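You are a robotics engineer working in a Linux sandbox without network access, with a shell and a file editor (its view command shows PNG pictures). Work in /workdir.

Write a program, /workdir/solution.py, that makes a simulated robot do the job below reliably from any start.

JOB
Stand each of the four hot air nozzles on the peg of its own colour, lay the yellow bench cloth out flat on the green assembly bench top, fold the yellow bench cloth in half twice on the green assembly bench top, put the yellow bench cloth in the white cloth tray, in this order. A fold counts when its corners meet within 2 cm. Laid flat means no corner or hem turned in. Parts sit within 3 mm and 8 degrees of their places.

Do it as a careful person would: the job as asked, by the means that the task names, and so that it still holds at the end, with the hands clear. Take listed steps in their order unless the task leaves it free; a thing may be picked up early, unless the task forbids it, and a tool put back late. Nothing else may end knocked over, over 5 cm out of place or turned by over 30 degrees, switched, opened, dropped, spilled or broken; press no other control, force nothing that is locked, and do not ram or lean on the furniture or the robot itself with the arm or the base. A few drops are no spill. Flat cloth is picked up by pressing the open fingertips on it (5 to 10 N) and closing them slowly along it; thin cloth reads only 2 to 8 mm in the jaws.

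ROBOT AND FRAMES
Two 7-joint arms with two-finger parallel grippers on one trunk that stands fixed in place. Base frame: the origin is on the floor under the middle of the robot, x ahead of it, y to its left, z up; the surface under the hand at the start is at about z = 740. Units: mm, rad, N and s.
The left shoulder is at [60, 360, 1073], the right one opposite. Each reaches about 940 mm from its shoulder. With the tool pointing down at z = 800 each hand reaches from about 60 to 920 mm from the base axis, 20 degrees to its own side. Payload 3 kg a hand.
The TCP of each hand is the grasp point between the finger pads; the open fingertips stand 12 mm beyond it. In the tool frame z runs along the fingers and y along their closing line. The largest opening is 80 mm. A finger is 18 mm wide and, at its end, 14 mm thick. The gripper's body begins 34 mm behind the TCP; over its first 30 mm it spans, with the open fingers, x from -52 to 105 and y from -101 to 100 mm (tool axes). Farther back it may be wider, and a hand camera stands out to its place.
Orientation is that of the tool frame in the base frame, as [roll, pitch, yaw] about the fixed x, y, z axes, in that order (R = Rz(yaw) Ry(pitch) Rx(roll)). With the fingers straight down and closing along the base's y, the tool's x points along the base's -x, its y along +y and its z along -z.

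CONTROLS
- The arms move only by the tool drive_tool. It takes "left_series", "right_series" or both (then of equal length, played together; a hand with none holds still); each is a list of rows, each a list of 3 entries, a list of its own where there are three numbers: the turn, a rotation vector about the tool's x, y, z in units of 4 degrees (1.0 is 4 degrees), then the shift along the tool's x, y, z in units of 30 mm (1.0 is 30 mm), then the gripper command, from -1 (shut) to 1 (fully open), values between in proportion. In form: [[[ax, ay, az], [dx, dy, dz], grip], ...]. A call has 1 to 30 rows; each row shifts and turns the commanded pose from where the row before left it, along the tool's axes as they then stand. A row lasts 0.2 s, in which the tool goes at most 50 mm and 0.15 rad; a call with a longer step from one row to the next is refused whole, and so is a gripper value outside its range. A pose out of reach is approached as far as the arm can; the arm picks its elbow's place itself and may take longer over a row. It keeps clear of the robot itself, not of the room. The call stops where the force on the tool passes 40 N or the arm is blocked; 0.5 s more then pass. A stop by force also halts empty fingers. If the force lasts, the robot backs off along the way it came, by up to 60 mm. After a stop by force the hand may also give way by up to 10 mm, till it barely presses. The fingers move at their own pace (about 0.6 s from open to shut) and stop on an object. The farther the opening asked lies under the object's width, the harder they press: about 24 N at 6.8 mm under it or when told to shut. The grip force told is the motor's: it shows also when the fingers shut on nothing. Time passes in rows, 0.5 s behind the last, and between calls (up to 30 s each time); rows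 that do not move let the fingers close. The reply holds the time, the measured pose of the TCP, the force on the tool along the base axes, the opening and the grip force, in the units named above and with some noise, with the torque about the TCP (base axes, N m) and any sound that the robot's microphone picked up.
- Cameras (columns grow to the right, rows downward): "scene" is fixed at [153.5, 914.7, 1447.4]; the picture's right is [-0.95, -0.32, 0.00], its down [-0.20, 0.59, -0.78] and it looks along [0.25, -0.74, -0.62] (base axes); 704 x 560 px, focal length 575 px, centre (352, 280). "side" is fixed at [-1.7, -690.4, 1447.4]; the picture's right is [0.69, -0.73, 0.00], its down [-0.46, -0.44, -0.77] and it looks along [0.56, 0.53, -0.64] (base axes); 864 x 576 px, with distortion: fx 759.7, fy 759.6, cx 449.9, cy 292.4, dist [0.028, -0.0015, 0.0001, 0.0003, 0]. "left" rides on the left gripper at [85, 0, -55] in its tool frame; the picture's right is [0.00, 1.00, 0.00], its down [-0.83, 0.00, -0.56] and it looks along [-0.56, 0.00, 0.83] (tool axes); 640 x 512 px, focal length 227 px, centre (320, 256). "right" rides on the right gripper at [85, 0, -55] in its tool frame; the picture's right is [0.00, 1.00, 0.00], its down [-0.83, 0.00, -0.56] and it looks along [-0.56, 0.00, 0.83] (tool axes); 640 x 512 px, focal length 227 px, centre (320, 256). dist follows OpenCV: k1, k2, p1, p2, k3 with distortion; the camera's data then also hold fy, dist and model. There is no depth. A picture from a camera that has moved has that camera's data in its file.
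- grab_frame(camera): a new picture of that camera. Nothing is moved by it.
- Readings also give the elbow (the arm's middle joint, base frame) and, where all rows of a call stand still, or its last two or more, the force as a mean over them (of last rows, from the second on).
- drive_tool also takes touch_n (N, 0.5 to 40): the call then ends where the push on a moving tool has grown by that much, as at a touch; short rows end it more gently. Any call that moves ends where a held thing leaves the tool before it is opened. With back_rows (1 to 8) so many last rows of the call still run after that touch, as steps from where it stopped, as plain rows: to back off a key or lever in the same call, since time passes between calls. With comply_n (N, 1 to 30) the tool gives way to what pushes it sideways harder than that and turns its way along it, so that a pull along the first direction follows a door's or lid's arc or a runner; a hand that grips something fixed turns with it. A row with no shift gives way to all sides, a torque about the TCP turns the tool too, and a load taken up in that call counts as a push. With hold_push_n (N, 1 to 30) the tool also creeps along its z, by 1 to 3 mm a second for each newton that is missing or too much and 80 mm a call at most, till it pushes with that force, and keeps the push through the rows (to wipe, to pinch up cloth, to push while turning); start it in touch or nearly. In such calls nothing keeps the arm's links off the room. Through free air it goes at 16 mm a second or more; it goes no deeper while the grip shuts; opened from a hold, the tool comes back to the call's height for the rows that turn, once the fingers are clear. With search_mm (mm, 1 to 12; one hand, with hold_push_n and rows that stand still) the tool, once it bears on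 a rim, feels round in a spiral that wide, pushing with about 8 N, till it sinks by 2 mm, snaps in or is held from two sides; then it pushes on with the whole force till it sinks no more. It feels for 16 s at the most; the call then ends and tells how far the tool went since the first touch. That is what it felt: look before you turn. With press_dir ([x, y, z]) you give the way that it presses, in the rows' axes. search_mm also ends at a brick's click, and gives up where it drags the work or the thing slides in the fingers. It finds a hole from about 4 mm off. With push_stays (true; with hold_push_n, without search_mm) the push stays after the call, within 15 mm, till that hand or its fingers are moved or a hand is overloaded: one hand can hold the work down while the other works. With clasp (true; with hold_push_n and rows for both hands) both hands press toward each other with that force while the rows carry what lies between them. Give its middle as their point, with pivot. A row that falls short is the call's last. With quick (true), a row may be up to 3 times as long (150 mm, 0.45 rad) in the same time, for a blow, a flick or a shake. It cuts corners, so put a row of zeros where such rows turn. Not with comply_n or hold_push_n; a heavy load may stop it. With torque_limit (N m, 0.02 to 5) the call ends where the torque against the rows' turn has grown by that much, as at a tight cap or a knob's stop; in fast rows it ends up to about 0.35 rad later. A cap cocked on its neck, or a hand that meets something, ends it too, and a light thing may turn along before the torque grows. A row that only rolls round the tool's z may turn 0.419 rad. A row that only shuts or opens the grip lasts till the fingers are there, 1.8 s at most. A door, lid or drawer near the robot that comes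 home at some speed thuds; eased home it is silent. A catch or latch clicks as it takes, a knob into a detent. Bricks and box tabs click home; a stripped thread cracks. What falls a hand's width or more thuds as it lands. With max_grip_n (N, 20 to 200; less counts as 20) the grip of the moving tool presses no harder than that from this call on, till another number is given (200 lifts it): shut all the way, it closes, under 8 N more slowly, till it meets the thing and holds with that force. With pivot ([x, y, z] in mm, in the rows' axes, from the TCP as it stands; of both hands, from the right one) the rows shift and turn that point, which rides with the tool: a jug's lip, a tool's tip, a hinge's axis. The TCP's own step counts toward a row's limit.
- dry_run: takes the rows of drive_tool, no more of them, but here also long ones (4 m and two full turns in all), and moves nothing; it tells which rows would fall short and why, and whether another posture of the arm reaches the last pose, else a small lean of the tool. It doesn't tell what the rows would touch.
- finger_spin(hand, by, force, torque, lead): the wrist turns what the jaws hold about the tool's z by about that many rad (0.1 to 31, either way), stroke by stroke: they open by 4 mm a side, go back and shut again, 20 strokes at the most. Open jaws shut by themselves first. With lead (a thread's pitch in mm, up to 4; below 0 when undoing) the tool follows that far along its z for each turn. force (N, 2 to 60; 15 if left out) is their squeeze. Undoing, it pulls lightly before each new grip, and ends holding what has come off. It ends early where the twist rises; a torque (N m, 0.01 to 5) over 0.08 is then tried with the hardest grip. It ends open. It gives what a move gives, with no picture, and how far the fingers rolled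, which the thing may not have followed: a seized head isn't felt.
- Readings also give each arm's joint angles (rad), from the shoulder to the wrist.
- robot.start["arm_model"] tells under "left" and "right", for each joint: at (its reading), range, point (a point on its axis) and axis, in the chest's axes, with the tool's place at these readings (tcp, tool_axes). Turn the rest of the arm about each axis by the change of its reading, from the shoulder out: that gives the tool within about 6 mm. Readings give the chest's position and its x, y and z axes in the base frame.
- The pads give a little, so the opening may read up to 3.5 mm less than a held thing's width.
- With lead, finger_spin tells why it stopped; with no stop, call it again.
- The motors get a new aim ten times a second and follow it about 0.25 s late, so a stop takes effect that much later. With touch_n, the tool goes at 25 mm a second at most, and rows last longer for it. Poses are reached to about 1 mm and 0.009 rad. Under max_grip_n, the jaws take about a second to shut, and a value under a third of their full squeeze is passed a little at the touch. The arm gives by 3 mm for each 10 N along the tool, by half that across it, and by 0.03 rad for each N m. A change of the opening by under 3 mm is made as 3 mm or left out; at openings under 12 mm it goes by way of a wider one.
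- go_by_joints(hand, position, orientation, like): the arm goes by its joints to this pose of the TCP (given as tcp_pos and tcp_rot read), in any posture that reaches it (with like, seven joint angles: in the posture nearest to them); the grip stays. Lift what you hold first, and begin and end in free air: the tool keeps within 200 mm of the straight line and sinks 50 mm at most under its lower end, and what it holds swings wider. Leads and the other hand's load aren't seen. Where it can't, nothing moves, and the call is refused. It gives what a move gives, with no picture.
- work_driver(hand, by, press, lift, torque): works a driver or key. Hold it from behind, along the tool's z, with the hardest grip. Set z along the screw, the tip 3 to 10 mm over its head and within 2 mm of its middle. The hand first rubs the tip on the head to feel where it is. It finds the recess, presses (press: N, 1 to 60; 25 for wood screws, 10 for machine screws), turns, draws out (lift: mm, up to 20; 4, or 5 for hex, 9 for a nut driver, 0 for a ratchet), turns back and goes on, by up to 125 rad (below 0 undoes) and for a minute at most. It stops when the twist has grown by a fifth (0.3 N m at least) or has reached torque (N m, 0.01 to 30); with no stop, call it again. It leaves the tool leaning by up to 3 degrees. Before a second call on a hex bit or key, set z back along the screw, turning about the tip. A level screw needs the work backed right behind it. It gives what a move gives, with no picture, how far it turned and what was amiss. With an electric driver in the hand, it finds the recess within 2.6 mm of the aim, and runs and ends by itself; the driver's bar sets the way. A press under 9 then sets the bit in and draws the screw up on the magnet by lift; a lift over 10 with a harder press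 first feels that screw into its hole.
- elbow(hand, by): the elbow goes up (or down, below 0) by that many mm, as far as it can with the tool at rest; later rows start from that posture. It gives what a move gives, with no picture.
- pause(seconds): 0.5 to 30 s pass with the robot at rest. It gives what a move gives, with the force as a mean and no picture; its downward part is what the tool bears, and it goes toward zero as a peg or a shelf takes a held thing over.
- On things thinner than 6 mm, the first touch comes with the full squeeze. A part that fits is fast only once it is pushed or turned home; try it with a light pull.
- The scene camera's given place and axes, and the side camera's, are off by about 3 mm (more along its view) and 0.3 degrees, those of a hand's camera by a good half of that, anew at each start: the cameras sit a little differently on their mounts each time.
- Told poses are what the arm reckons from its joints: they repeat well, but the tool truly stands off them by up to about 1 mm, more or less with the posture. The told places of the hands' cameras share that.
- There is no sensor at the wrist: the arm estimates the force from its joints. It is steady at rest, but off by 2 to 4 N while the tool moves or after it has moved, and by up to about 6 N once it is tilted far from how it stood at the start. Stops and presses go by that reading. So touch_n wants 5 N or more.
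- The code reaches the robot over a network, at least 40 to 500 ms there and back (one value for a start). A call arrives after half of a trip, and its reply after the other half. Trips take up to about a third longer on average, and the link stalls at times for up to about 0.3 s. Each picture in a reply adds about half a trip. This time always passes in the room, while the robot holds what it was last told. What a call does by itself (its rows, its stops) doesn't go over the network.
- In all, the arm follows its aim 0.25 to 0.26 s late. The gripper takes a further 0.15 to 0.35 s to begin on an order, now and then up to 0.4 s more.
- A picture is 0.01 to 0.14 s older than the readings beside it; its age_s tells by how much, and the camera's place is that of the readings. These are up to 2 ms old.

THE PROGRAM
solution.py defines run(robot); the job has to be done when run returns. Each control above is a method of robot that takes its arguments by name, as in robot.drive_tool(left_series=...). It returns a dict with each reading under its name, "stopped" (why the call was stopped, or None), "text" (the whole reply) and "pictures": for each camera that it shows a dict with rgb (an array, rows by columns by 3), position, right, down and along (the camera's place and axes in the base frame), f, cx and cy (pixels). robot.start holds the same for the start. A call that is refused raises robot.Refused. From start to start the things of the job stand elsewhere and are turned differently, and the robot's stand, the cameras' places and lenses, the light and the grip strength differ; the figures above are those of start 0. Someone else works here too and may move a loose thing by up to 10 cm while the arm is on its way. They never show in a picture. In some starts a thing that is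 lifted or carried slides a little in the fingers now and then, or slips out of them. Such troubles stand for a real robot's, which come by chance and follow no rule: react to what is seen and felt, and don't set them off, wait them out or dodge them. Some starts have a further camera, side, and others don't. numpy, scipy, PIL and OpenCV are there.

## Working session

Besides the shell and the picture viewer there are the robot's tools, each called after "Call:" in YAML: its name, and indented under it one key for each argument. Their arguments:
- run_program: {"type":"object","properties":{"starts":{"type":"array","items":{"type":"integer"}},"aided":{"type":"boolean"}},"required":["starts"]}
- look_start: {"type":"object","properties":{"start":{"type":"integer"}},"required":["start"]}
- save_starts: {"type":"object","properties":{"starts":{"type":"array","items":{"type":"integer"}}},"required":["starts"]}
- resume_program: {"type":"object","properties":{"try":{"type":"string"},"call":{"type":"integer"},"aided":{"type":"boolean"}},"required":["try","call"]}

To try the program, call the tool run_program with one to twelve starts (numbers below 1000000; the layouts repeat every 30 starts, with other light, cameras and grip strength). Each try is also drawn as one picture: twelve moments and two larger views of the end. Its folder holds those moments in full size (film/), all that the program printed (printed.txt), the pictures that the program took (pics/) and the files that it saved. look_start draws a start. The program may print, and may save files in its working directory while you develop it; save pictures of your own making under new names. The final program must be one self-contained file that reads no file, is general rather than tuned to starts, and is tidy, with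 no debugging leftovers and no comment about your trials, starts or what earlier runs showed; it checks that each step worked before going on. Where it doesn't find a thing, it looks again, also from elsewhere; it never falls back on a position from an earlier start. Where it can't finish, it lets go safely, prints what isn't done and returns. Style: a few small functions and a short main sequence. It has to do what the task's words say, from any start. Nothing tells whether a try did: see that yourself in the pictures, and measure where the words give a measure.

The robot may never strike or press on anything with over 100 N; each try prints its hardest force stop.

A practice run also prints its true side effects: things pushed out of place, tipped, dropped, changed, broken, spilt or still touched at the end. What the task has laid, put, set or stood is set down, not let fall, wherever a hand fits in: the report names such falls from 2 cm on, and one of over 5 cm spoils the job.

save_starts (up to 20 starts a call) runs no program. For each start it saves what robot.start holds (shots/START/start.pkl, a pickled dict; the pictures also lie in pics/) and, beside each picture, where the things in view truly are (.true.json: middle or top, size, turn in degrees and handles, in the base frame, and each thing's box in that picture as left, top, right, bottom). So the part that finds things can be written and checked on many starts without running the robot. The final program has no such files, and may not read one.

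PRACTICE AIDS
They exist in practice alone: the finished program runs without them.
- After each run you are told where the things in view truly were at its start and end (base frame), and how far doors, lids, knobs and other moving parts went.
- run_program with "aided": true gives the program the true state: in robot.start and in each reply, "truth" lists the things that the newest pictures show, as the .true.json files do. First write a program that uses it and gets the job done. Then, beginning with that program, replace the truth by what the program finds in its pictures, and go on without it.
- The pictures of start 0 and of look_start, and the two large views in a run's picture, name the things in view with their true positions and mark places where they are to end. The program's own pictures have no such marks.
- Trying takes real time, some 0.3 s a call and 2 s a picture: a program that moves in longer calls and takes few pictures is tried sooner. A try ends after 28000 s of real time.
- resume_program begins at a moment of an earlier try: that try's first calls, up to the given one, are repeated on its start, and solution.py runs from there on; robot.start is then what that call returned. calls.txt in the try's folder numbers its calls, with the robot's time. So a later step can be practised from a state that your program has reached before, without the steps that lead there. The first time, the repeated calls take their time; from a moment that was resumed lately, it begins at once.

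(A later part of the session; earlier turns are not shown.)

```bash
cd /workdir; ls; ls src; wc -l src/*.py; cat src/a_rig.py
```

```text
__pycache__
allp.py
csum.sh
cv.py
dev.py
fing.py
mk.sh
mk4.sh
mont.py
nsum.sh
pics
runs
shots
solution.py
src
start0
summ.py
t1.py
t2.py
t3.py
t4.py
t5.py
view
vis.py
a_rig.py
b_noz_see.py
c_noz_do.py
d_cloth_see.py
dbg.py
e_cloth_do.py
old
x1.py
x2.py
x3.py
x4.py
x5.py
x6.py
  274 src/a_rig.py
  215 src/b_noz_see.py
  172 src/c_noz_do.py
  139 src/d_cloth_see.py
   52 src/dbg.py
  325 src/e_cloth_do.py
   13 src/x1.py
    7 src/x2.py
   32 src/x3.py
   30 src/x4.py
   52 src/x5.py
   38 src/x6.py
 1349 total
"""Stand four nozzles on their pegs, spread a cloth, fold it twice and put it in the tray.

Lengths are in mm and angles in degrees, in the robot's base frame.
"""
from functools import cached_property
from itertools import permutations, product
from typing import NamedTuple

import cv2
import numpy as np
from scipy import ndimage
from scipy.optimize import least_squares
from scipy.spatial.transform import Rotation

BENCH_Z = 740.0
BENCH_TINT = np.array([-0.33, 0.0, -0.20], np.float32)
HANDS = ("left", "right")
UP = np.array([0.0, 0.0, 1.0])


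class Trouble(Exception):
    """A step could not be carried out."""


class Slipped(Exception):
    """A grip missed or was lost; the step can be tried again."""


def vec(*values):
    return np.array(values, float)


def unit(v):
    return np.asarray(v, float) / max(np.linalg.norm(v), 1e-9)


def length(v):
    return float(np.linalg.norm(v))


def heading(angle):
    """The level unit vector at this angle from the x axis."""
    return vec(np.cos(np.radians(angle)), np.sin(np.radians(angle)), 0)


def bearing(v):
    return float(np.degrees(np.arctan2(v[1], v[0])))


def wrap(angle, middle=0.0, period=360.0):
    return (angle - middle + period / 2) % period - period / 2 + middle


def at_height(p, z):
    return vec(p[0], p[1], z)


# ---------------------------------------------------------------- moving

FINGERS_DOWN = np.diag([-1.0, 1.0, -1.0])
SHOULDER = {"left": vec(60, 360, 1073), "right": vec(60, -360, 1073)}


class Pose(NamedTuple):
    """A hand's aim. At yaw 0 its camera is on the robot's side; tilt lowers the camera."""
    p: np.ndarray
    yaw: float = 0.0
    tilt: float = 0.0
    roll: float = 0.0
    jaw: float = 80.0
    step: float = 45.0

    @property
    def axes(self):
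        turn = Rotation.from_euler("ZYX", [self.yaw, -self.tilt, self.roll], degrees=True)
        return turn.as_matrix() @ FINGERS_DOWN

    def but(self, **changes):
        return self._replace(**changes)

    def moved(self, shift, **changes):
        return self._replace(p=self.p + shift, **changes)

    def backed(self, distance, **changes):
        return self.moved(-distance * self.axes[:, 2], **changes)

    def at_height(self, z, **changes):
        return self._replace(p=at_height(self.p, z), **changes)

    def towards(self, other, share):
        return Pose(*(a + (b - a) * share for a, b in zip(self, other)))


def eased(pose, hand="right"):
    """Leans a pose that the arm could not reach upright: inwards near its shoulder, outwards far from it."""
    out = pose.p - SHOULDER[hand]
    far, leans = length(out[:2]), np.radians(np.arange(60))
    wrist = np.hypot(far - 210 * np.sin(leans) - 88 * np.cos(leans), out[2] + 210 * np.cos(leans) - 88 * np.sin(leans))
    lean = np.argmax(wrist <= max(690, wrist.min())) - np.clip((300 - far) / 3.5, 0, 25)
    tilt, roll, _ = lean * heading(bearing(out) - pose.yaw)
    return pose.but(tilt=pose.tilt + tilt, roll=pose.roll + roll)


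def rows_needed(start, end):
    turn = length([end.yaw - start.yaw, end.tilt - start.tilt, end.roll - start.roll])
    return int(np.ceil(max(length(end.p - start.p) / end.step, turn / min(7.5, end.step / 2), 1)))


def row_between(start, end):
    turn = Rotation.from_matrix(start.axes.T @ end.axes).as_rotvec(degrees=True)
    shift = start.axes.T @ (end.p - start.p)
    return [(turn / 4).tolist(), (shift / 30).tolist(), float(np.clip(end.jaw / 40 - 1, -1, 1))]


class Rig:
    """Moves the hands through lists of poses and keeps the latest readings."""

    def __init__(self, robot):
        self.robot = robot
        self.reading = robot.start
        self.aim = {hand: Pose(None) for hand in HANDS}
        self.mount = {hand: np.zeros(6) for hand in HANDS}
        for hand in HANDS:
            self.aim[hand] = self.measured(hand)

    def measured(self, hand):
        axes = Rotation.from_euler("xyz", self.reading[hand + "_tcp_rot"]).as_matrix()
        yaw, pitch, roll = Rotation.from_matrix(axes @ FINGERS_DOWN).as_euler("ZYX", degrees=True)
        aim = self.aim[hand]
        return Pose(vec(*self.reading[hand + "_tcp_pos"]), wrap(yaw, aim.yaw), -pitch, roll, aim.jaw)

    def opening(self, hand):
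        return self.reading[hand + "_opening"]

    def force(self, hand):
        return vec(*self.reading[hand + "_force"])

    def track(self, paths):
        """Every hand's pose, row by row, from its present aim along its path."""
        track = {hand: [self.aim[hand]] for hand in paths}
        for leg in zip(*paths.values()):
            starts = [track[hand][-1] for hand in paths]
            count = max(map(rows_needed, starts, leg))
            for hand, start, end in zip(paths, starts, leg):
                track[hand] += [start.towards(end, (i + 1) / count) for i in range(count)]
        return track

    def move(self, paths, **options):
        """Follows the paths together. Returns why it ended early, or None."""
        track = self.track(paths)
        for first in range(0, len(next(iter(track.values()))) - 1, 30):
            part = {hand: poses[first:first + 31] for hand, poses in track.items()}
            series = {hand + "_series": list(map(row_between, poses, poses[1:])) for hand, poses in part.items()}
            self.reading = self.robot.drive_tool(**series, **options)
            reason = self.reading["stopped"] or next((key for key in self.reading if "out of reach" in key), None)
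            for hand, poses in part.items():
                self.aim[hand] = poses[-1].but(step=45.0)
                if reason or "hold_push_n" in options:
                    self.aim[hand] = self.measured(hand)
            if reason:
                return reason
        return None

    def go(self, hand, *poses, **options):
        return self.move({hand: poses}, **options)

    def reaches(self, paths):
        """Whether the arms can follow the paths; nothing moves."""
        series = {}
        for hand, poses in paths.items():
            poses = [self.aim[hand], *poses]
            series[hand + "_series"] = list(map(row_between, poses, poses[1:]))
        try:
            return "every row is in reach" in self.robot.dry_run(**series)
        except self.robot.Refused:
            return False

    def pause(self, seconds=0.5):
        self.reading = self.robot.pause(seconds=seconds)

    def look(self, hand):
        return View(self.robot.grab_frame(camera=hand)["pictures"][hand], self.mount[hand])


# ---------------------------------------------------------------- seeing

def bench_green(logs):
    return (logs[..., 0] - logs[..., 1] < -0.15) & (logs[..., 2] - logs[..., 1] < -0.05)


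class View:
    """A picture with its camera; mount corrects the camera's place and turn in its own axes."""

    def __init__(self, picture, mount=np.zeros(6)):
        self.picture = picture
        self.rgb = np.ascontiguousarray(picture["rgb"])
        axes = np.array([picture["right"], picture["down"], picture["along"]], float).T
        self.place = vec(*picture["position"]) + axes @ mount[:3]
        self.axes = axes @ Rotation.from_rotvec(mount[3:], degrees=True).as_matrix()
        self.focal = picture["f"]
        self.centre = vec(picture["cx"], picture["cy"]) - 0.5

    def pixel(self, points):
        local = (np.asarray(points, float) - self.place) @ self.axes
        return self.centre + self.focal * local[..., :2] / np.maximum(local[..., 2:], 1e-3)

    def ray(self, pixels):
        flat = (np.asarray(pixels, float) - self.centre) / self.focal
        return np.concatenate([flat, np.ones_like(flat[..., :1])], -1) @ self.axes.T

    def on_level(self, pixels, z):
        rays = self.ray(pixels)
        return self.place + rays * (z - self.place[2]) / np.minimum(rays[..., 2:], -1e-6)

    @cached_property
    def logs(self):
        """Log red, green and blue, balanced so that the green bench top has its usual tint."""
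        logs = np.log(cv2.GaussianBlur(self.rgb.astype(np.float32), (0, 0), 0.8) + 6)
        tints = (logs - logs[..., 1:2])[bench_green(logs)]
        return logs + BENCH_TINT - np.median(tints, 0) if len(tints) > 15000 else logs

    @cached_property
    def bench(self):
        return bench_green(self.logs)

    @cached_property
    def cues(self):
        """How strongly each pixel looks like each collar colour, or like metal, from -1 to 1."""
        red, green, blue = np.moveaxis(self.logs, -1, 0)
        coarse = np.clip(self.logs[::2, ::2] * 44, 0, 255).astype(np.uint8)
        ground = cv2.resize(cv2.medianBlur(coarse, 41), red.shape[::-1]) / np.float32(44)
        blue_bench = ndimage.maximum_filter(ground[..., 2] - ground[..., 0], 41) > 0.4
        yellow_hue = np.minimum(red - green + 0.1, green - red + 0.45)
        green_hue = np.minimum(green - blue, green - red) - 0.2
        cues = {"red": np.minimum(red - green - 0.45, green - blue + 0.3),
                "yellow": np.minimum(green - blue - 0.6, 2 * yellow_hue) - 9 * ndimage.maximum_filter(self.cloth, 9),
                "green": 2 * np.minimum(green - (red + blue) / 2 - 0.36, green_hue),
                "blue": np.minimum(blue - red - np.where(blue_bench, 0.66, 0.4), blue - green - 0.1)}
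        change = self.logs - ground
        strange = np.linalg.norm(change - 0.85 * change.mean(-1, keepdims=True), axis=-1)
        cues["metal"] = np.minimum(2.5 * (strange - 0.1), -np.max(list(cues.values()), 0))
        return {name: np.clip(cue / 0.15, -1, 1) for name, cue in cues.items()}

    @cached_property
    def cloth(self):
        """The pixels of the patches of cloth yellow that are larger than a nozzle or run out of the picture."""
        red, green, blue = np.moveaxis(self.logs, -1, 0)
        yellow = (green - blue > 0.42) & (red - green > -0.08) & (red - green < 0.5)
        core = ndimage.binary_opening(yellow, np.ones((3, 3)))
        _, patches, stats, middles = cv2.connectedComponentsWithStats(core.astype(np.uint8))
        left, top, width, _, pixels = stats.T
        large = (self.area(middles, pixels, BENCH_Z + 15) > 1300) | (left == 0) | (top == 0) | (left + width == red.shape[1])
        sheen = (green - blue > 0.24) & (red - green > -0.08)
        return ndimage.binary_fill_holes(ndimage.binary_dilation(core & large[patches], iterations=4, mask=sheen & ~self.bench))

    def area(self, middles, pixels, z):
        """The area, square to the line of sight, of patches of so many pixels that lie at this height."""
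        depths = (self.on_level(middles, z) - self.place) @ self.axes[:, 2]
        return pixels * (depths / self.focal) ** 2 / np.linalg.norm(self.ray(middles), axis=-1)

    def sample(self, image, points, outside=0.0):
        """The image's values where the points show; outside where the hand hides them."""
        columns, rows = np.moveaxis(self.pixel(points), -1, 0)
        values = ndimage.map_coordinates(image, [rows, columns], order=1, cval=outside)
        hidden = (rows > 430) | ((rows > 312) & (np.abs(columns - self.centre[0]) > 75))
        return np.where(hidden, outside, values)


def blobs(view, colour, z, least, most):
    """The middle pixels of the patches of a colour whose area, taken at this height, lies between the bounds."""
    mask = ndimage.binary_opening(view.cues[colour] > -0.3, np.ones((3, 3)))
    _, _, stats, middles = cv2.connectedComponentsWithStats(mask.astype(np.uint8))
    areas = view.area(middles[1:], stats[1:, cv2.CC_STAT_AREA], z)
    return middles[1:][(areas > least) & (areas < most)]
```

```bash
cd /workdir; cat src/d_cloth_see.py; cat src/e_cloth_do.py
```

```text
# ---------------------------------------------------------------- finding the cloth and the tray

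CLOTH_LONG, CLOTH_SHORT = 420.0, 300.0
TRAY_LONG, TRAY_SHORT, TRAY_RIM_Z, TRAY_FLOOR_Z = 285.0, 215.0, 770.0, 744.0
MAP_ORIGIN = vec(200, -450, BENCH_Z + 2)
MAP = MAP_ORIGIN + np.moveaxis(np.indices((850, 1100, 1))[..., 0], 0, -1)


class Corner(NamedTuple):
    apex: np.ndarray
    hems: tuple

    def along(self, place):
        """The hem that runs to this place and the other hem, or None if neither runs there."""
        hem, other = sorted(self.hems, key=lambda hem: -hem @ (place - self.apex))
        return (hem, other) if hem @ unit(at_height(place - self.apex, 0)) > 0.94 else None


class Box(NamedTuple):
    long: float
    short: float
    turn: float


class Patch:
    """The cloth as it shows on the bench: its cells and its outline, both a millimetre apart."""

    def __init__(self, mask):
        columns, rows = cv2.findContours(mask.astype(np.uint8), cv2.RETR_EXTERNAL, cv2.CHAIN_APPROX_NONE)[0][0][:, 0].T
        outline = ndimage.gaussian_filter1d(MAP[rows, columns], 1.5, axis=0, mode="wrap")
        run = np.cumsum(np.linalg.norm(outline - np.roll(outline, 1, 0), axis=1))
        self.outline = outline[np.searchsorted(run, np.arange(run[-1]))]
        self.cells = MAP[mask]
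        self.middle = self.cells.mean(0)

    @cached_property
    def box(self):
        """The smallest rectangle round the cloth, with the bearing of its long side."""
        _, (first, second), turn = cv2.minAreaRect(self.outline[:, :2].astype(np.float32))
        return Box(max(first, second), min(first, second), wrap(turn + 90 * (second > first), 0, 180))

    def extreme(self, direction):
        reach = self.outline @ direction
        return self.outline[reach > reach.max() - 1].mean(0)

    @cached_property
    def quad(self):
        """The outermost places towards the box's four corners, as [near, far] by [right, left]."""
        return vec(*([self.extreme(heading(self.box.turn + angle)) for angle in end] for end in ((-135, 135), (-45, 45))))

    def edge(self, start, direction):
        """Where a line from inside leaves the cloth."""
        offsets = self.outline - start
        aside = np.abs(np.cross(offsets, direction)[:, 2])
        return start + (offsets[aside < 12] @ direction)[offsets[aside < 12] @ direction > 0].mean() * direction

    @cached_property
    def corners(self):
        """The sharp, square corners with two straight hems."""
        def hem(index, way):
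            points = np.take(self.outline, index + way * np.arange(8, 50), axis=0, mode="wrap")
            direction = np.linalg.svd(points - points.mean(0), full_matrices=False)[2][0]
            crooked = np.abs(np.cross(points - points.mean(0), direction)).max()
            return points.mean(0), direction * np.sign(direction @ (points[-1] - points[0])), crooked

        before, after = (np.roll(self.outline, shift, 0) - self.outline for shift in (30, -30))
        bend = np.cross(after, before)[:, 2].clip(0) / np.linalg.norm(after - before, axis=1).clip(1)
        found = []
        for index in np.flatnonzero((bend > 14) & (bend == ndimage.maximum_filter1d(bend, 41, mode="wrap"))):
            (p, u, crooked_u), (q, v, crooked_v) = hem(index, -1), hem(index, 1)
            if abs(u @ v) < 0.3 and max(crooked_u, crooked_v) < 3:
                apex = p + u * np.cross(q - p, v)[2] / np.cross(u, v)[2]
                if np.linalg.norm(self.outline - apex, axis=1).min() < 7:
                    found.append(Corner(apex, (u, v)))
        return found

    def corner_gap(self, places):
        """How far the places are from the nearest sharp corner."""
        apexes = vec(*(corner.apex for corner in self.corners), np.full(3, 1e4))
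        return np.linalg.norm(places[..., None, :] - apexes, axis=-1).min(-1)

    def is_folded(self, folds):
        """Whether the outline is that of the cloth lying flat after so many folds, with nothing turned in or astray."""
        long, short = (CLOTH_LONG, CLOTH_SHORT, CLOTH_LONG / 2, CLOTH_SHORT / 2)[folds:folds + 2]
        lengths = np.linalg.norm(self.quad[1] - self.quad[0], axis=-1)
        widths = np.linalg.norm(self.quad[:, 1] - self.quad[:, 0], axis=-1)
        full = lengths.min() > long - 15 and widths.min() > short - 15 and len(self.cells) > 0.965 * long * short
        return full and self.box.long < long + 18 and self.box.short < short + (15, 13, 18)[folds]


def cloth_patch(view):
    """The largest patch of cloth in the view, or None."""
    mask = view.sample(view.cloth.astype(np.float32), MAP) > 0.5
    count, labels, stats, _ = cv2.connectedComponentsWithStats(mask.astype(np.uint8))
    areas = stats[1:, cv2.CC_STAT_AREA]
    return Patch(labels == 1 + areas.argmax()) if count > 1 and areas.max() > 3000 else None


class Tray(NamedTuple):
    """The tray's middle and the bearing of its long side."""
    x: float
    y: float
    turn: float

    def point(self, x, y, z):
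        return vec(self.x, self.y, z) + x * heading(self.turn) + y * heading(self.turn + 90)

    def holds(self, patch):
        offsets = (patch.outline - self.point(0, 0, 0)) @ vec(heading(self.turn), heading(self.turn + 90)).T
        return (np.abs(offsets) < (TRAY_LONG / 2 + 4, TRAY_SHORT / 2 + 4)).all()

    def rim(self, margin=0.0):
        """Places all round the rim, so far outside it."""
        corners = vec([1, 1], [1, -1], [-1, -1], [-1, 1], [1, 1]) * (TRAY_LONG / 2 + margin, TRAY_SHORT / 2 + margin)
        local = np.concatenate([np.linspace(a, b, 24, endpoint=False) for a, b in zip(corners, corners[1:])])
        return vec(self.x, self.y, TRAY_RIM_Z) + local @ vec(heading(self.turn), heading(self.turn + 90))


def fit_tray(view):
    """The tray, if the view shows a white rim of its size with darker or coloured things outside."""
    red, green, blue = np.moveaxis(view.logs, -1, 0)
    level = np.median(red[view.bench]) if view.bench.any() else np.inf
    white = np.clip(np.minimum.reduce([red - level - 0.35, red - green + 0.13, blue - green + 0.35]) / 0.1, -1, 1)

    def score(guesses, margins=(4, 12)):
        rims = vec(*([Tray(*guess).rim(sign * margin) for sign in (-1, 1) for margin in margins] for guess in guesses))
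        inside, outside = np.split(view.sample(white, rims), 2, axis=1)
        return (inside - outside).mean((1, 2)) / 2

    _, _, stats, middles = cv2.connectedComponentsWithStats((white > 0).astype(np.uint8))
    places = view.on_level(middles[1:][stats[1:, cv2.CC_STAT_AREA] > 3000], TRAY_RIM_Z)
    guesses = [(x + dx, y + dy, turn) for x, y, _ in places for dx, dy in product((-30, 0, 30), repeat=2) for turn in range(-90, 90, 15)]
    if not guesses:
        return None
    rough, _ = climb(lambda g: score(g, (8, 20, 35)), vec(*guesses), vec(20, 20, 8), -np.inf, np.inf)
    best, match = climb(score, rough[None], vec(8, 8, 3), -np.inf, np.inf)
    return Tray(best[0], best[1], wrap(best[2], 0, 180)) if match > 0.55 else None


# ---------------------------------------------------------------- handling cloth

SIDE = {"left": 1, "right": -1}
OTHER = {"left": "right", "right": "left"}
OUTWARD = {"left": -90.0, "right": 90.0}
PINCH_Z = 750.5
TOUCH_Z = BENCH_Z + 12
SIDE_INSET, HEM_INSET = 17.0, 24.0


class Lane(NamedTuple):
    """The free strip of bench between the panel and the tray, and balls for what stands beside it."""
    near: float
    y: float
    tray: Tray
    balls: np.ndarray

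    def point(self, x, y=0.0, z=BENCH_Z):
        return vec(self.near + x, self.y + y, z)

    def allows(self, grips):
        return all(280 < length((grip.p - SHOULDER[hand])[:2]) < 797 and clearance(grip, self.balls) > 3
                   for hand, (grip, _) in grips.items())


def look_down(rig, hand, place):
    rig.go(hand, eased(Pose(place, OUTWARD[hand], -8), hand))
    return rig.look(hand)


def park(rig, hand, lane):
    rig.go(hand, Pose(lane.point(150, 310 * SIDE[hand], 980), OUTWARD[hand]))


def find_tray(rig, near):
    """The tray and a view of it, looking from further places if need be."""
    for shift in ((0, 0, 0), (0, -150, 40), (0, 130, 40), (150, 0, 40), (-130, 0, 40)):
        view = look_down(rig, "left", at_height(near, 1100) + shift)
        if tray := fit_tray(view):
            return tray, view
    raise Trouble("the tray was not found")


def find_lane(rig, site):
    tray, view = find_tray(rig, site.panel.point(0, 680))
    green = view.sample(view.bench.astype(np.float32), MAP[:, ::10]).mean(1)
    front = MAP[np.argmax(green > 0.5 * green.max()), 0, 0]
    racked = [Nozzle(colour, site.rack.peg(colour), UP) for colour in TUBE_RADIUS]
    balls = np.r_[obstacles(site, racked), [(*(place - 7 * UP), 7) for place in tray.rim(-3)]]
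    return Lane(max(front + 15, 350), (site.panel.point(0, 110)[1] + tray.rim()[:, 1].min()) / 2, tray, balls)


def find_cloth(rig, lane):
    """The cloth as seen from above its middle, looking from further places if need be."""
    park(rig, "right", lane)
    for x, y in ((210, 0), (210, 280), (100, -180), (380, 100)):
        if patch := cloth_patch(look_down(rig, "left", lane.point(x, y, 1100))):
            centred = length((patch.middle - lane.point(x, y))[:2]) < 140
            return patch if centred else cloth_patch(look_down(rig, "left", at_height(patch.middle, 1100))) or patch
    raise Trouble("the cloth was not found")


def ridge_grip(hand, place, direction):
    """A grip that raises a ridge in the top layer, running this way from the place."""
    return Pose(at_height(place, PINCH_Z), wrap(bearing(direction), OUTWARD[hand]), jaw=36), 2 * direction


def edge_grip(edge, inward, depth, yaw):
    """A grip on all layers: one finger stays so deep on the cloth while the other pushes its edge up."""
    yaw, jaw = wrap(bearing(inward) - 90, yaw, 180), depth + 10
    pose = Pose(at_height(edge + (depth - jaw / 2) * inward, PINCH_Z), yaw, roll=2 * inward @ heading(yaw + 90), jaw=jaw)
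    return pose, (jaw / 2 - 2) * inward


def hold(rig, paths):
    """Moves hands that hold the cloth, and tells if one of them has lost it or was held up."""
    rig.move(paths)
    for hand, poses in paths.items():
        if rig.opening(hand) < 0.7 or length(rig.measured(hand).p - poses[-1].p) > 25:
            raise Slipped


def pinch(rig, grips):
    """Presses open fingertips on the cloth and closes them slowly; a grip is a pose and its slide meanwhile."""
    rig.move({hand: [grip.at_height(860), grip.at_height(785)] for hand, (grip, _) in grips.items()})
    if any(length((rig.measured(hand).p - grip.p)[:2]) > 5 for hand, (grip, _) in grips.items()):
        raise Slipped
    if rig.move({hand: [grip.but(step=8)] for hand, (grip, _) in grips.items()}, touch_n=18):
        rig.move({hand: [rig.aim[hand].moved(-1.5 * UP)] for hand in grips})
    closing = {}
    for hand, (grip, slide) in grips.items():
        jaws = [*np.linspace(grip.jaw, 13, 7)[1:], 0, 0]
        closing[hand] = [rig.aim[hand].moved(slide * (1 - jaw / grip.jaw), jaw=jaw) for jaw in jaws]
    if rig.move(closing):
        rig.move({hand: [rig.aim[hand].moved(-2 * UP)] * 2 for hand in grips})
    hold(rig, {hand: [rig.aim[hand].moved(25 * UP, step=13)] for hand in grips})


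def release(rig, hands, shift=np.zeros(3), jaw=40):
    """Opens the hands while they shift, and takes them up."""
    opened = {hand: rig.aim[hand].moved(shift, jaw=jaw, step=8) for hand in hands}
    rig.move({hand: [pose, pose, pose.moved(shift / 4 + 40 * UP, step=15), eased(Pose(at_height(pose.p, 870), pose.yaw, jaw=jaw), hand)]
              for hand, pose in opened.items()})


def put_down(rig, lane, hands=HANDS):
    """Lays whatever these hands still hold on the bench, inside the lane, and takes them away."""
    for hand in sorted(hands, key=lambda hand: rig.aim[hand].jaw == 0 and rig.opening(hand) > 0.7):
        pose = rig.aim[hand]
        if pose.jaw == 0 and rig.opening(hand) > 0.7:
            x, y, _ = np.clip(pose.p - lane.point(0), (70, -170, 0), (350, 170, 0))
            rig.go(hand, *(eased(Pose(lane.point(x, y, z), pose.yaw, jaw=0), hand) for z in (max(pose.p[2], 795), 782)))
        release(rig, [hand])
        park(rig, hand, lane)


def hand_line(rig):
    """The middle, length and turn of the line from the right hand to the left."""
    left, right = rig.aim["left"].p, rig.aim["right"].p
    return (left + right) / 2, length((left - right)[:2]), bearing(left - right) - 90


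def carry_line(rig, span, places, end_turn=0.0, step=40):
    """Carries the cloth in both hands, this far apart, through places of their middle; it turns on the first leg."""
    middle, _, turn = hand_line(rig)
    paths = {hand: [] for hand in HANDS}
    for end in places:
        pieces = int(np.ceil(max(abs(end_turn - turn) / 20, length(end - middle) / 160, 1)))
        for share in np.arange(1, pieces + 1) / pieces:
            place, angle = middle + share * (end - middle), turn + share * (end_turn - turn)
            for hand in HANDS:
                offset = SIDE[hand] * span / 2 * heading(angle + 90)
                paths[hand].append(eased(Pose(place + offset, angle + OUTWARD[hand], jaw=0, step=step), hand))
        middle, turn = end, end_turn
    hold(rig, paths)


def landing(end, ahead, hang, drag):
    """The way down for cloth that hangs so far: a parabola to the end, which keeps it taut and drags its tail."""
    shares = np.linspace(1, (end[2] - TOUCH_Z) / hang, 6)
    places = [at_height(end - (hang + drag) * (share ** 2 - shares[-1] ** 2) * ahead, TOUCH_Z + share * hang) for share in shares]
    return [places[0] + 30 * UP, places[0] + 8 * ahead, *places[1:]]


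# ---------------------------------------------------------------- laying the cloth flat

def take_tip(rig, lane, patch, outwardness, depth, hand=None):
    """Pinches the outermost tip that a hand can get at. Returns that hand, and whether the tip is a clean corner."""
    for tip in patch.outline[np.argsort(-outwardness)[::8]]:
        inward = unit(patch.cells[np.linalg.norm(patch.cells - tip, axis=1) < 55].mean(0) - tip)
        for taker in [hand] if hand else sorted(HANDS, key=lambda hand: SIDE[hand] * (lane.y - tip[1])):
            grips = {taker: edge_grip(tip, inward, depth, OUTWARD[taker] * 0.7)}
            if lane.allows(grips):
                if not hand:
                    park(rig, OTHER[taker], lane)
                pinch(rig, grips)
                return taker, patch.corner_gap(tip) < 14
    raise Slipped


def take_diagonal(rig, lane, patch, depth):
    """Hangs the cloth from one hand and trails it on the bench, so that the other can take the farthest corner.

    Goes on from hand to hand until they hold corners far apart. Returns the hand with the neater grip."""
    outwardness = np.linalg.norm(patch.outline - patch.middle, axis=1) + 80 * (patch.corner_gap(patch.outline) < 10)
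    holder, neat = take_tip(rig, lane, patch, outwardness, depth)
    for _ in range(4):
        side, taker = SIDE[holder], OTHER[holder]
        places = [lane.point(200, 0, 1020), *landing(lane.point(250, 250 * side, 990), heading(74 * side), 480, 130)]
        hold(rig, {holder: [eased(Pose(place, OUTWARD[holder], jaw=0), holder) for place in places]})
        patch = cloth_patch(look_down(rig, taker, lane.point(180, -50 * side, 1000)))
        if not patch:
            raise Slipped
        _, taken_neat = take_tip(rig, lane, patch, patch.outline @ -heading(74 * side), depth, taker)
        if hand_line(rig)[1] > 215:
            return holder if neat and not taken_neat else taker
        put_down(rig, lane, [holder])
        holder, neat = taker, taken_neat
    raise Slipped


def hem_grip(hand, corner, towards):
    hem, side_hem = corner.along(towards)
    return ridge_grip(hand, corner.apex + SIDE_INSET * hem + HEM_INSET * side_hem, hem)


def take_short_hem(rig, lane, keeper):
    """Lays the cloth down doubled along its held diagonal, and moves one hand to the corner next to the keeper's."""
    mover = OTHER[keeper]
    carry_line(rig, 340, [lane.point(330, 0, 1050)])
    rig.move({hand: [rig.aim[hand].moved(vec(0, 65 * SIDE[hand], 0), step=6)] for hand in HANDS}, touch_n=5)
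    carry_line(rig, hand_line(rig)[1] - 8, landing(lane.point(70, 0, 795), heading(180), 250, 55))
    rig.go(mover, rig.aim[mover].but(p=lane.point(70, 175 * SIDE[mover], 778)))
    release(rig, [mover])
    held = rig.aim[keeper].p
    patch = cloth_patch(look_down(rig, mover, lane.point(230, 60 * SIDE[mover], 1060)))
    for corner in patch.corners if patch else []:
        if corner.along(held) and 220 < length(corner.apex - held) < 330:
            return pinch(rig, {mover: hem_grip(mover, corner, held)})
    raise Slipped


def short_hem_grips(patch, lane):
    """Grips for both hands on the two corners of a straight short hem that lies across the lane, if there is one."""
    for left, right in permutations(patch.corners, 2):
        across = left.apex - right.apex
        if abs(length(across) - CLOTH_SHORT) < 18 and across[1] > 190 and left.along(right.apex) and right.along(left.apex):
            grips = {"left": hem_grip("left", left, right.apex), "right": hem_grip("right", right, left.apex)}
            if lane.allows(grips):
                return grips
    return None


def spread(rig, lane, way):
    """Lifts the cloth by its held short hem and draws it out along the lane, away from the robot or (-1) towards it."""
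    middle, span, turn = hand_line(rig)
    span, hang = min(span + 3, CLOTH_SHORT - 2 * SIDE_INSET), CLOTH_LONG - HEM_INSET
    places = landing(lane.point(400 if way > 0 else 50, 0, 770), way * heading(0), hang, 35)
    carry_line(rig, span, [at_height(middle, 850)], turn)
    carry_line(rig, span, [places[0] + vec(60 * way, 0, -40), *places])
    release(rig, HANDS)


def lay_out(rig, lane, patch, depth):
    """Spreads the cloth by a short hem, which has to be found first unless it lies ready."""
    if grips := short_hem_grips(patch, lane):
        pinch(rig, grips)
        spread(rig, lane, 1 if hand_line(rig)[0][0] > patch.middle[0] else -1)
    else:
        take_short_hem(rig, lane, take_diagonal(rig, lane, patch, depth))
        spread(rig, lane, 1)


# ---------------------------------------------------------------- folding and stowing

FOLD_DEPTH = 56.0


def middle_grips(patch):
    """Grips on the middles of the two long sides."""
    right, left = patch.quad.mean(0)
    across = unit(left - right)
    return {hand: ridge_grip(hand, patch.edge((left + right) / 2, way) - SIDE_INSET * way, -way)
            for hand, way in (("left", across), ("right", -across))}


def fold_once(rig, lane, patch, grips):
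    """Lifts the cloth by its middle line until the halves hang together, and draws it down on its side, turned."""
    pinch(rig, grips)
    middle, span, turn = hand_line(rig)
    places = landing(lane.point(137, 71, 764), heading(120), CLOTH_LONG / 2, 55)
    carry_line(rig, span + 4, [at_height(middle, places[0][2])], turn, 30)
    carry_line(rig, span + 4, places, -60, 30)
    release(rig, HANDS, 8 * heading(120))


def end_places(patch, way):
    """For each hand, a place near its corner on the far or (-1) the near end of the cloth."""
    sides = dict(zip(("right", "left"), patch.quad.mean(0)))
    return {hand: patch.edge(side + 18 * unit(patch.middle - side), way * heading(patch.box.turn)) for hand, side in sides.items()}


def end_grips(patch):
    turn = patch.box.turn
    return {hand: edge_grip(place, -heading(turn), FOLD_DEPTH, turn + OUTWARD[hand]) for hand, place in end_places(patch, 1).items()}


def fold_again(rig, lane, patch, grips):
    """Carries the far end over to the near end, lets the pinched strip unroll, and pats it flat."""
    pinch(rig, grips)
    ahead, goals = -heading(patch.box.turn), end_places(patch, -1)
    paths, pats = {}, {}
    for hand, goal in goals.items():
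        start, end = rig.aim[hand].but(roll=0, step=30), at_height(goal - (FOLD_DEPTH + 6) * ahead, 764)
        centre, half = at_height((start.p + end) / 2, TOUCH_Z + 4), at_height(end - start.p, 0) / 2
        arc = [centre - half * np.cos(angle) + 0.9 * length(half) * np.sin(angle) * UP for angle in np.radians(range(40, 170, 30))]
        paths[hand] = [start.but(p=place) for place in (*arc, end)]
        pat = Pose(at_height(goal - 14 * ahead, TOUCH_Z + 1), start.yaw, jaw=0, step=8)
        pats[hand] = [pat.at_height(810, step=20), pat.at_height(780, step=15), pat, pat.at_height(790), pat.at_height(870, step=45)]
    hold(rig, paths)
    release(rig, HANDS, 38 * ahead, 80)
    rig.move(pats)


def closed_corner_grip(patch):
    """A grip on the last fold next to the corner where all layers are joined."""
    ahead = heading(wrap(patch.box.turn + 90, 45, 180))
    edge = patch.edge(patch.middle + 85 * np.cross(UP, ahead), ahead)
    return {"left": edge_grip(edge, -ahead, 34, bearing(ahead) - 90)}


def stow(rig, lane, patch, grips):
    """Draws the folded cloth by its closed corner round to the tray's far corner and slantwise over the rim."""
    tray, _ = find_tray(rig, vec(lane.tray.x, lane.tray.y, 0))
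    pinch(rig, grips)
    way = ((190, -290, 780, -110), (185, -135, 803, -45), (-40, 25, 803, -5), (-95, 52, 768, 0))
    hold(rig, {"left": [eased(Pose(tray.point(x, y, z), tray.turn + yaw, jaw=0, step=25), "left") for x, y, z, yaw in way]})
    release(rig, ["left"], jaw=26)


def put_cloth_away(rig, site):
    """Goes by what the cloth looks like: flat, it is folded and then stowed; after a mishap it is laid out anew."""
    lane = find_lane(rig, site)
    steps = ((middle_grips, fold_once), (end_grips, fold_again), (closed_corner_grip, stow))
    folds, misses = -1, 0
    for _ in range(30):
        patch = find_cloth(rig, lane)
        folds = next((count for count in range(3) if count <= folds + 1 and patch.is_folded(count)), -1)
        if folds == 2 and patch.middle[1] > lane.y + 200:
            lane = find_lane(rig, site)
            if lane.tray.holds(patch):
                return
        try:
            if folds >= 0 and lane.allows(grips := steps[folds][0](patch)):
                steps[folds][1](rig, lane, patch, grips)
            else:
                folds = -1
                lay_out(rig, lane, patch, 40 + 14 * (misses % 3))
            misses = 0
        except Slipped:
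            misses += 1
            put_down(rig, lane)
    raise Trouble("the cloth could not be folded and put in the tray")
```

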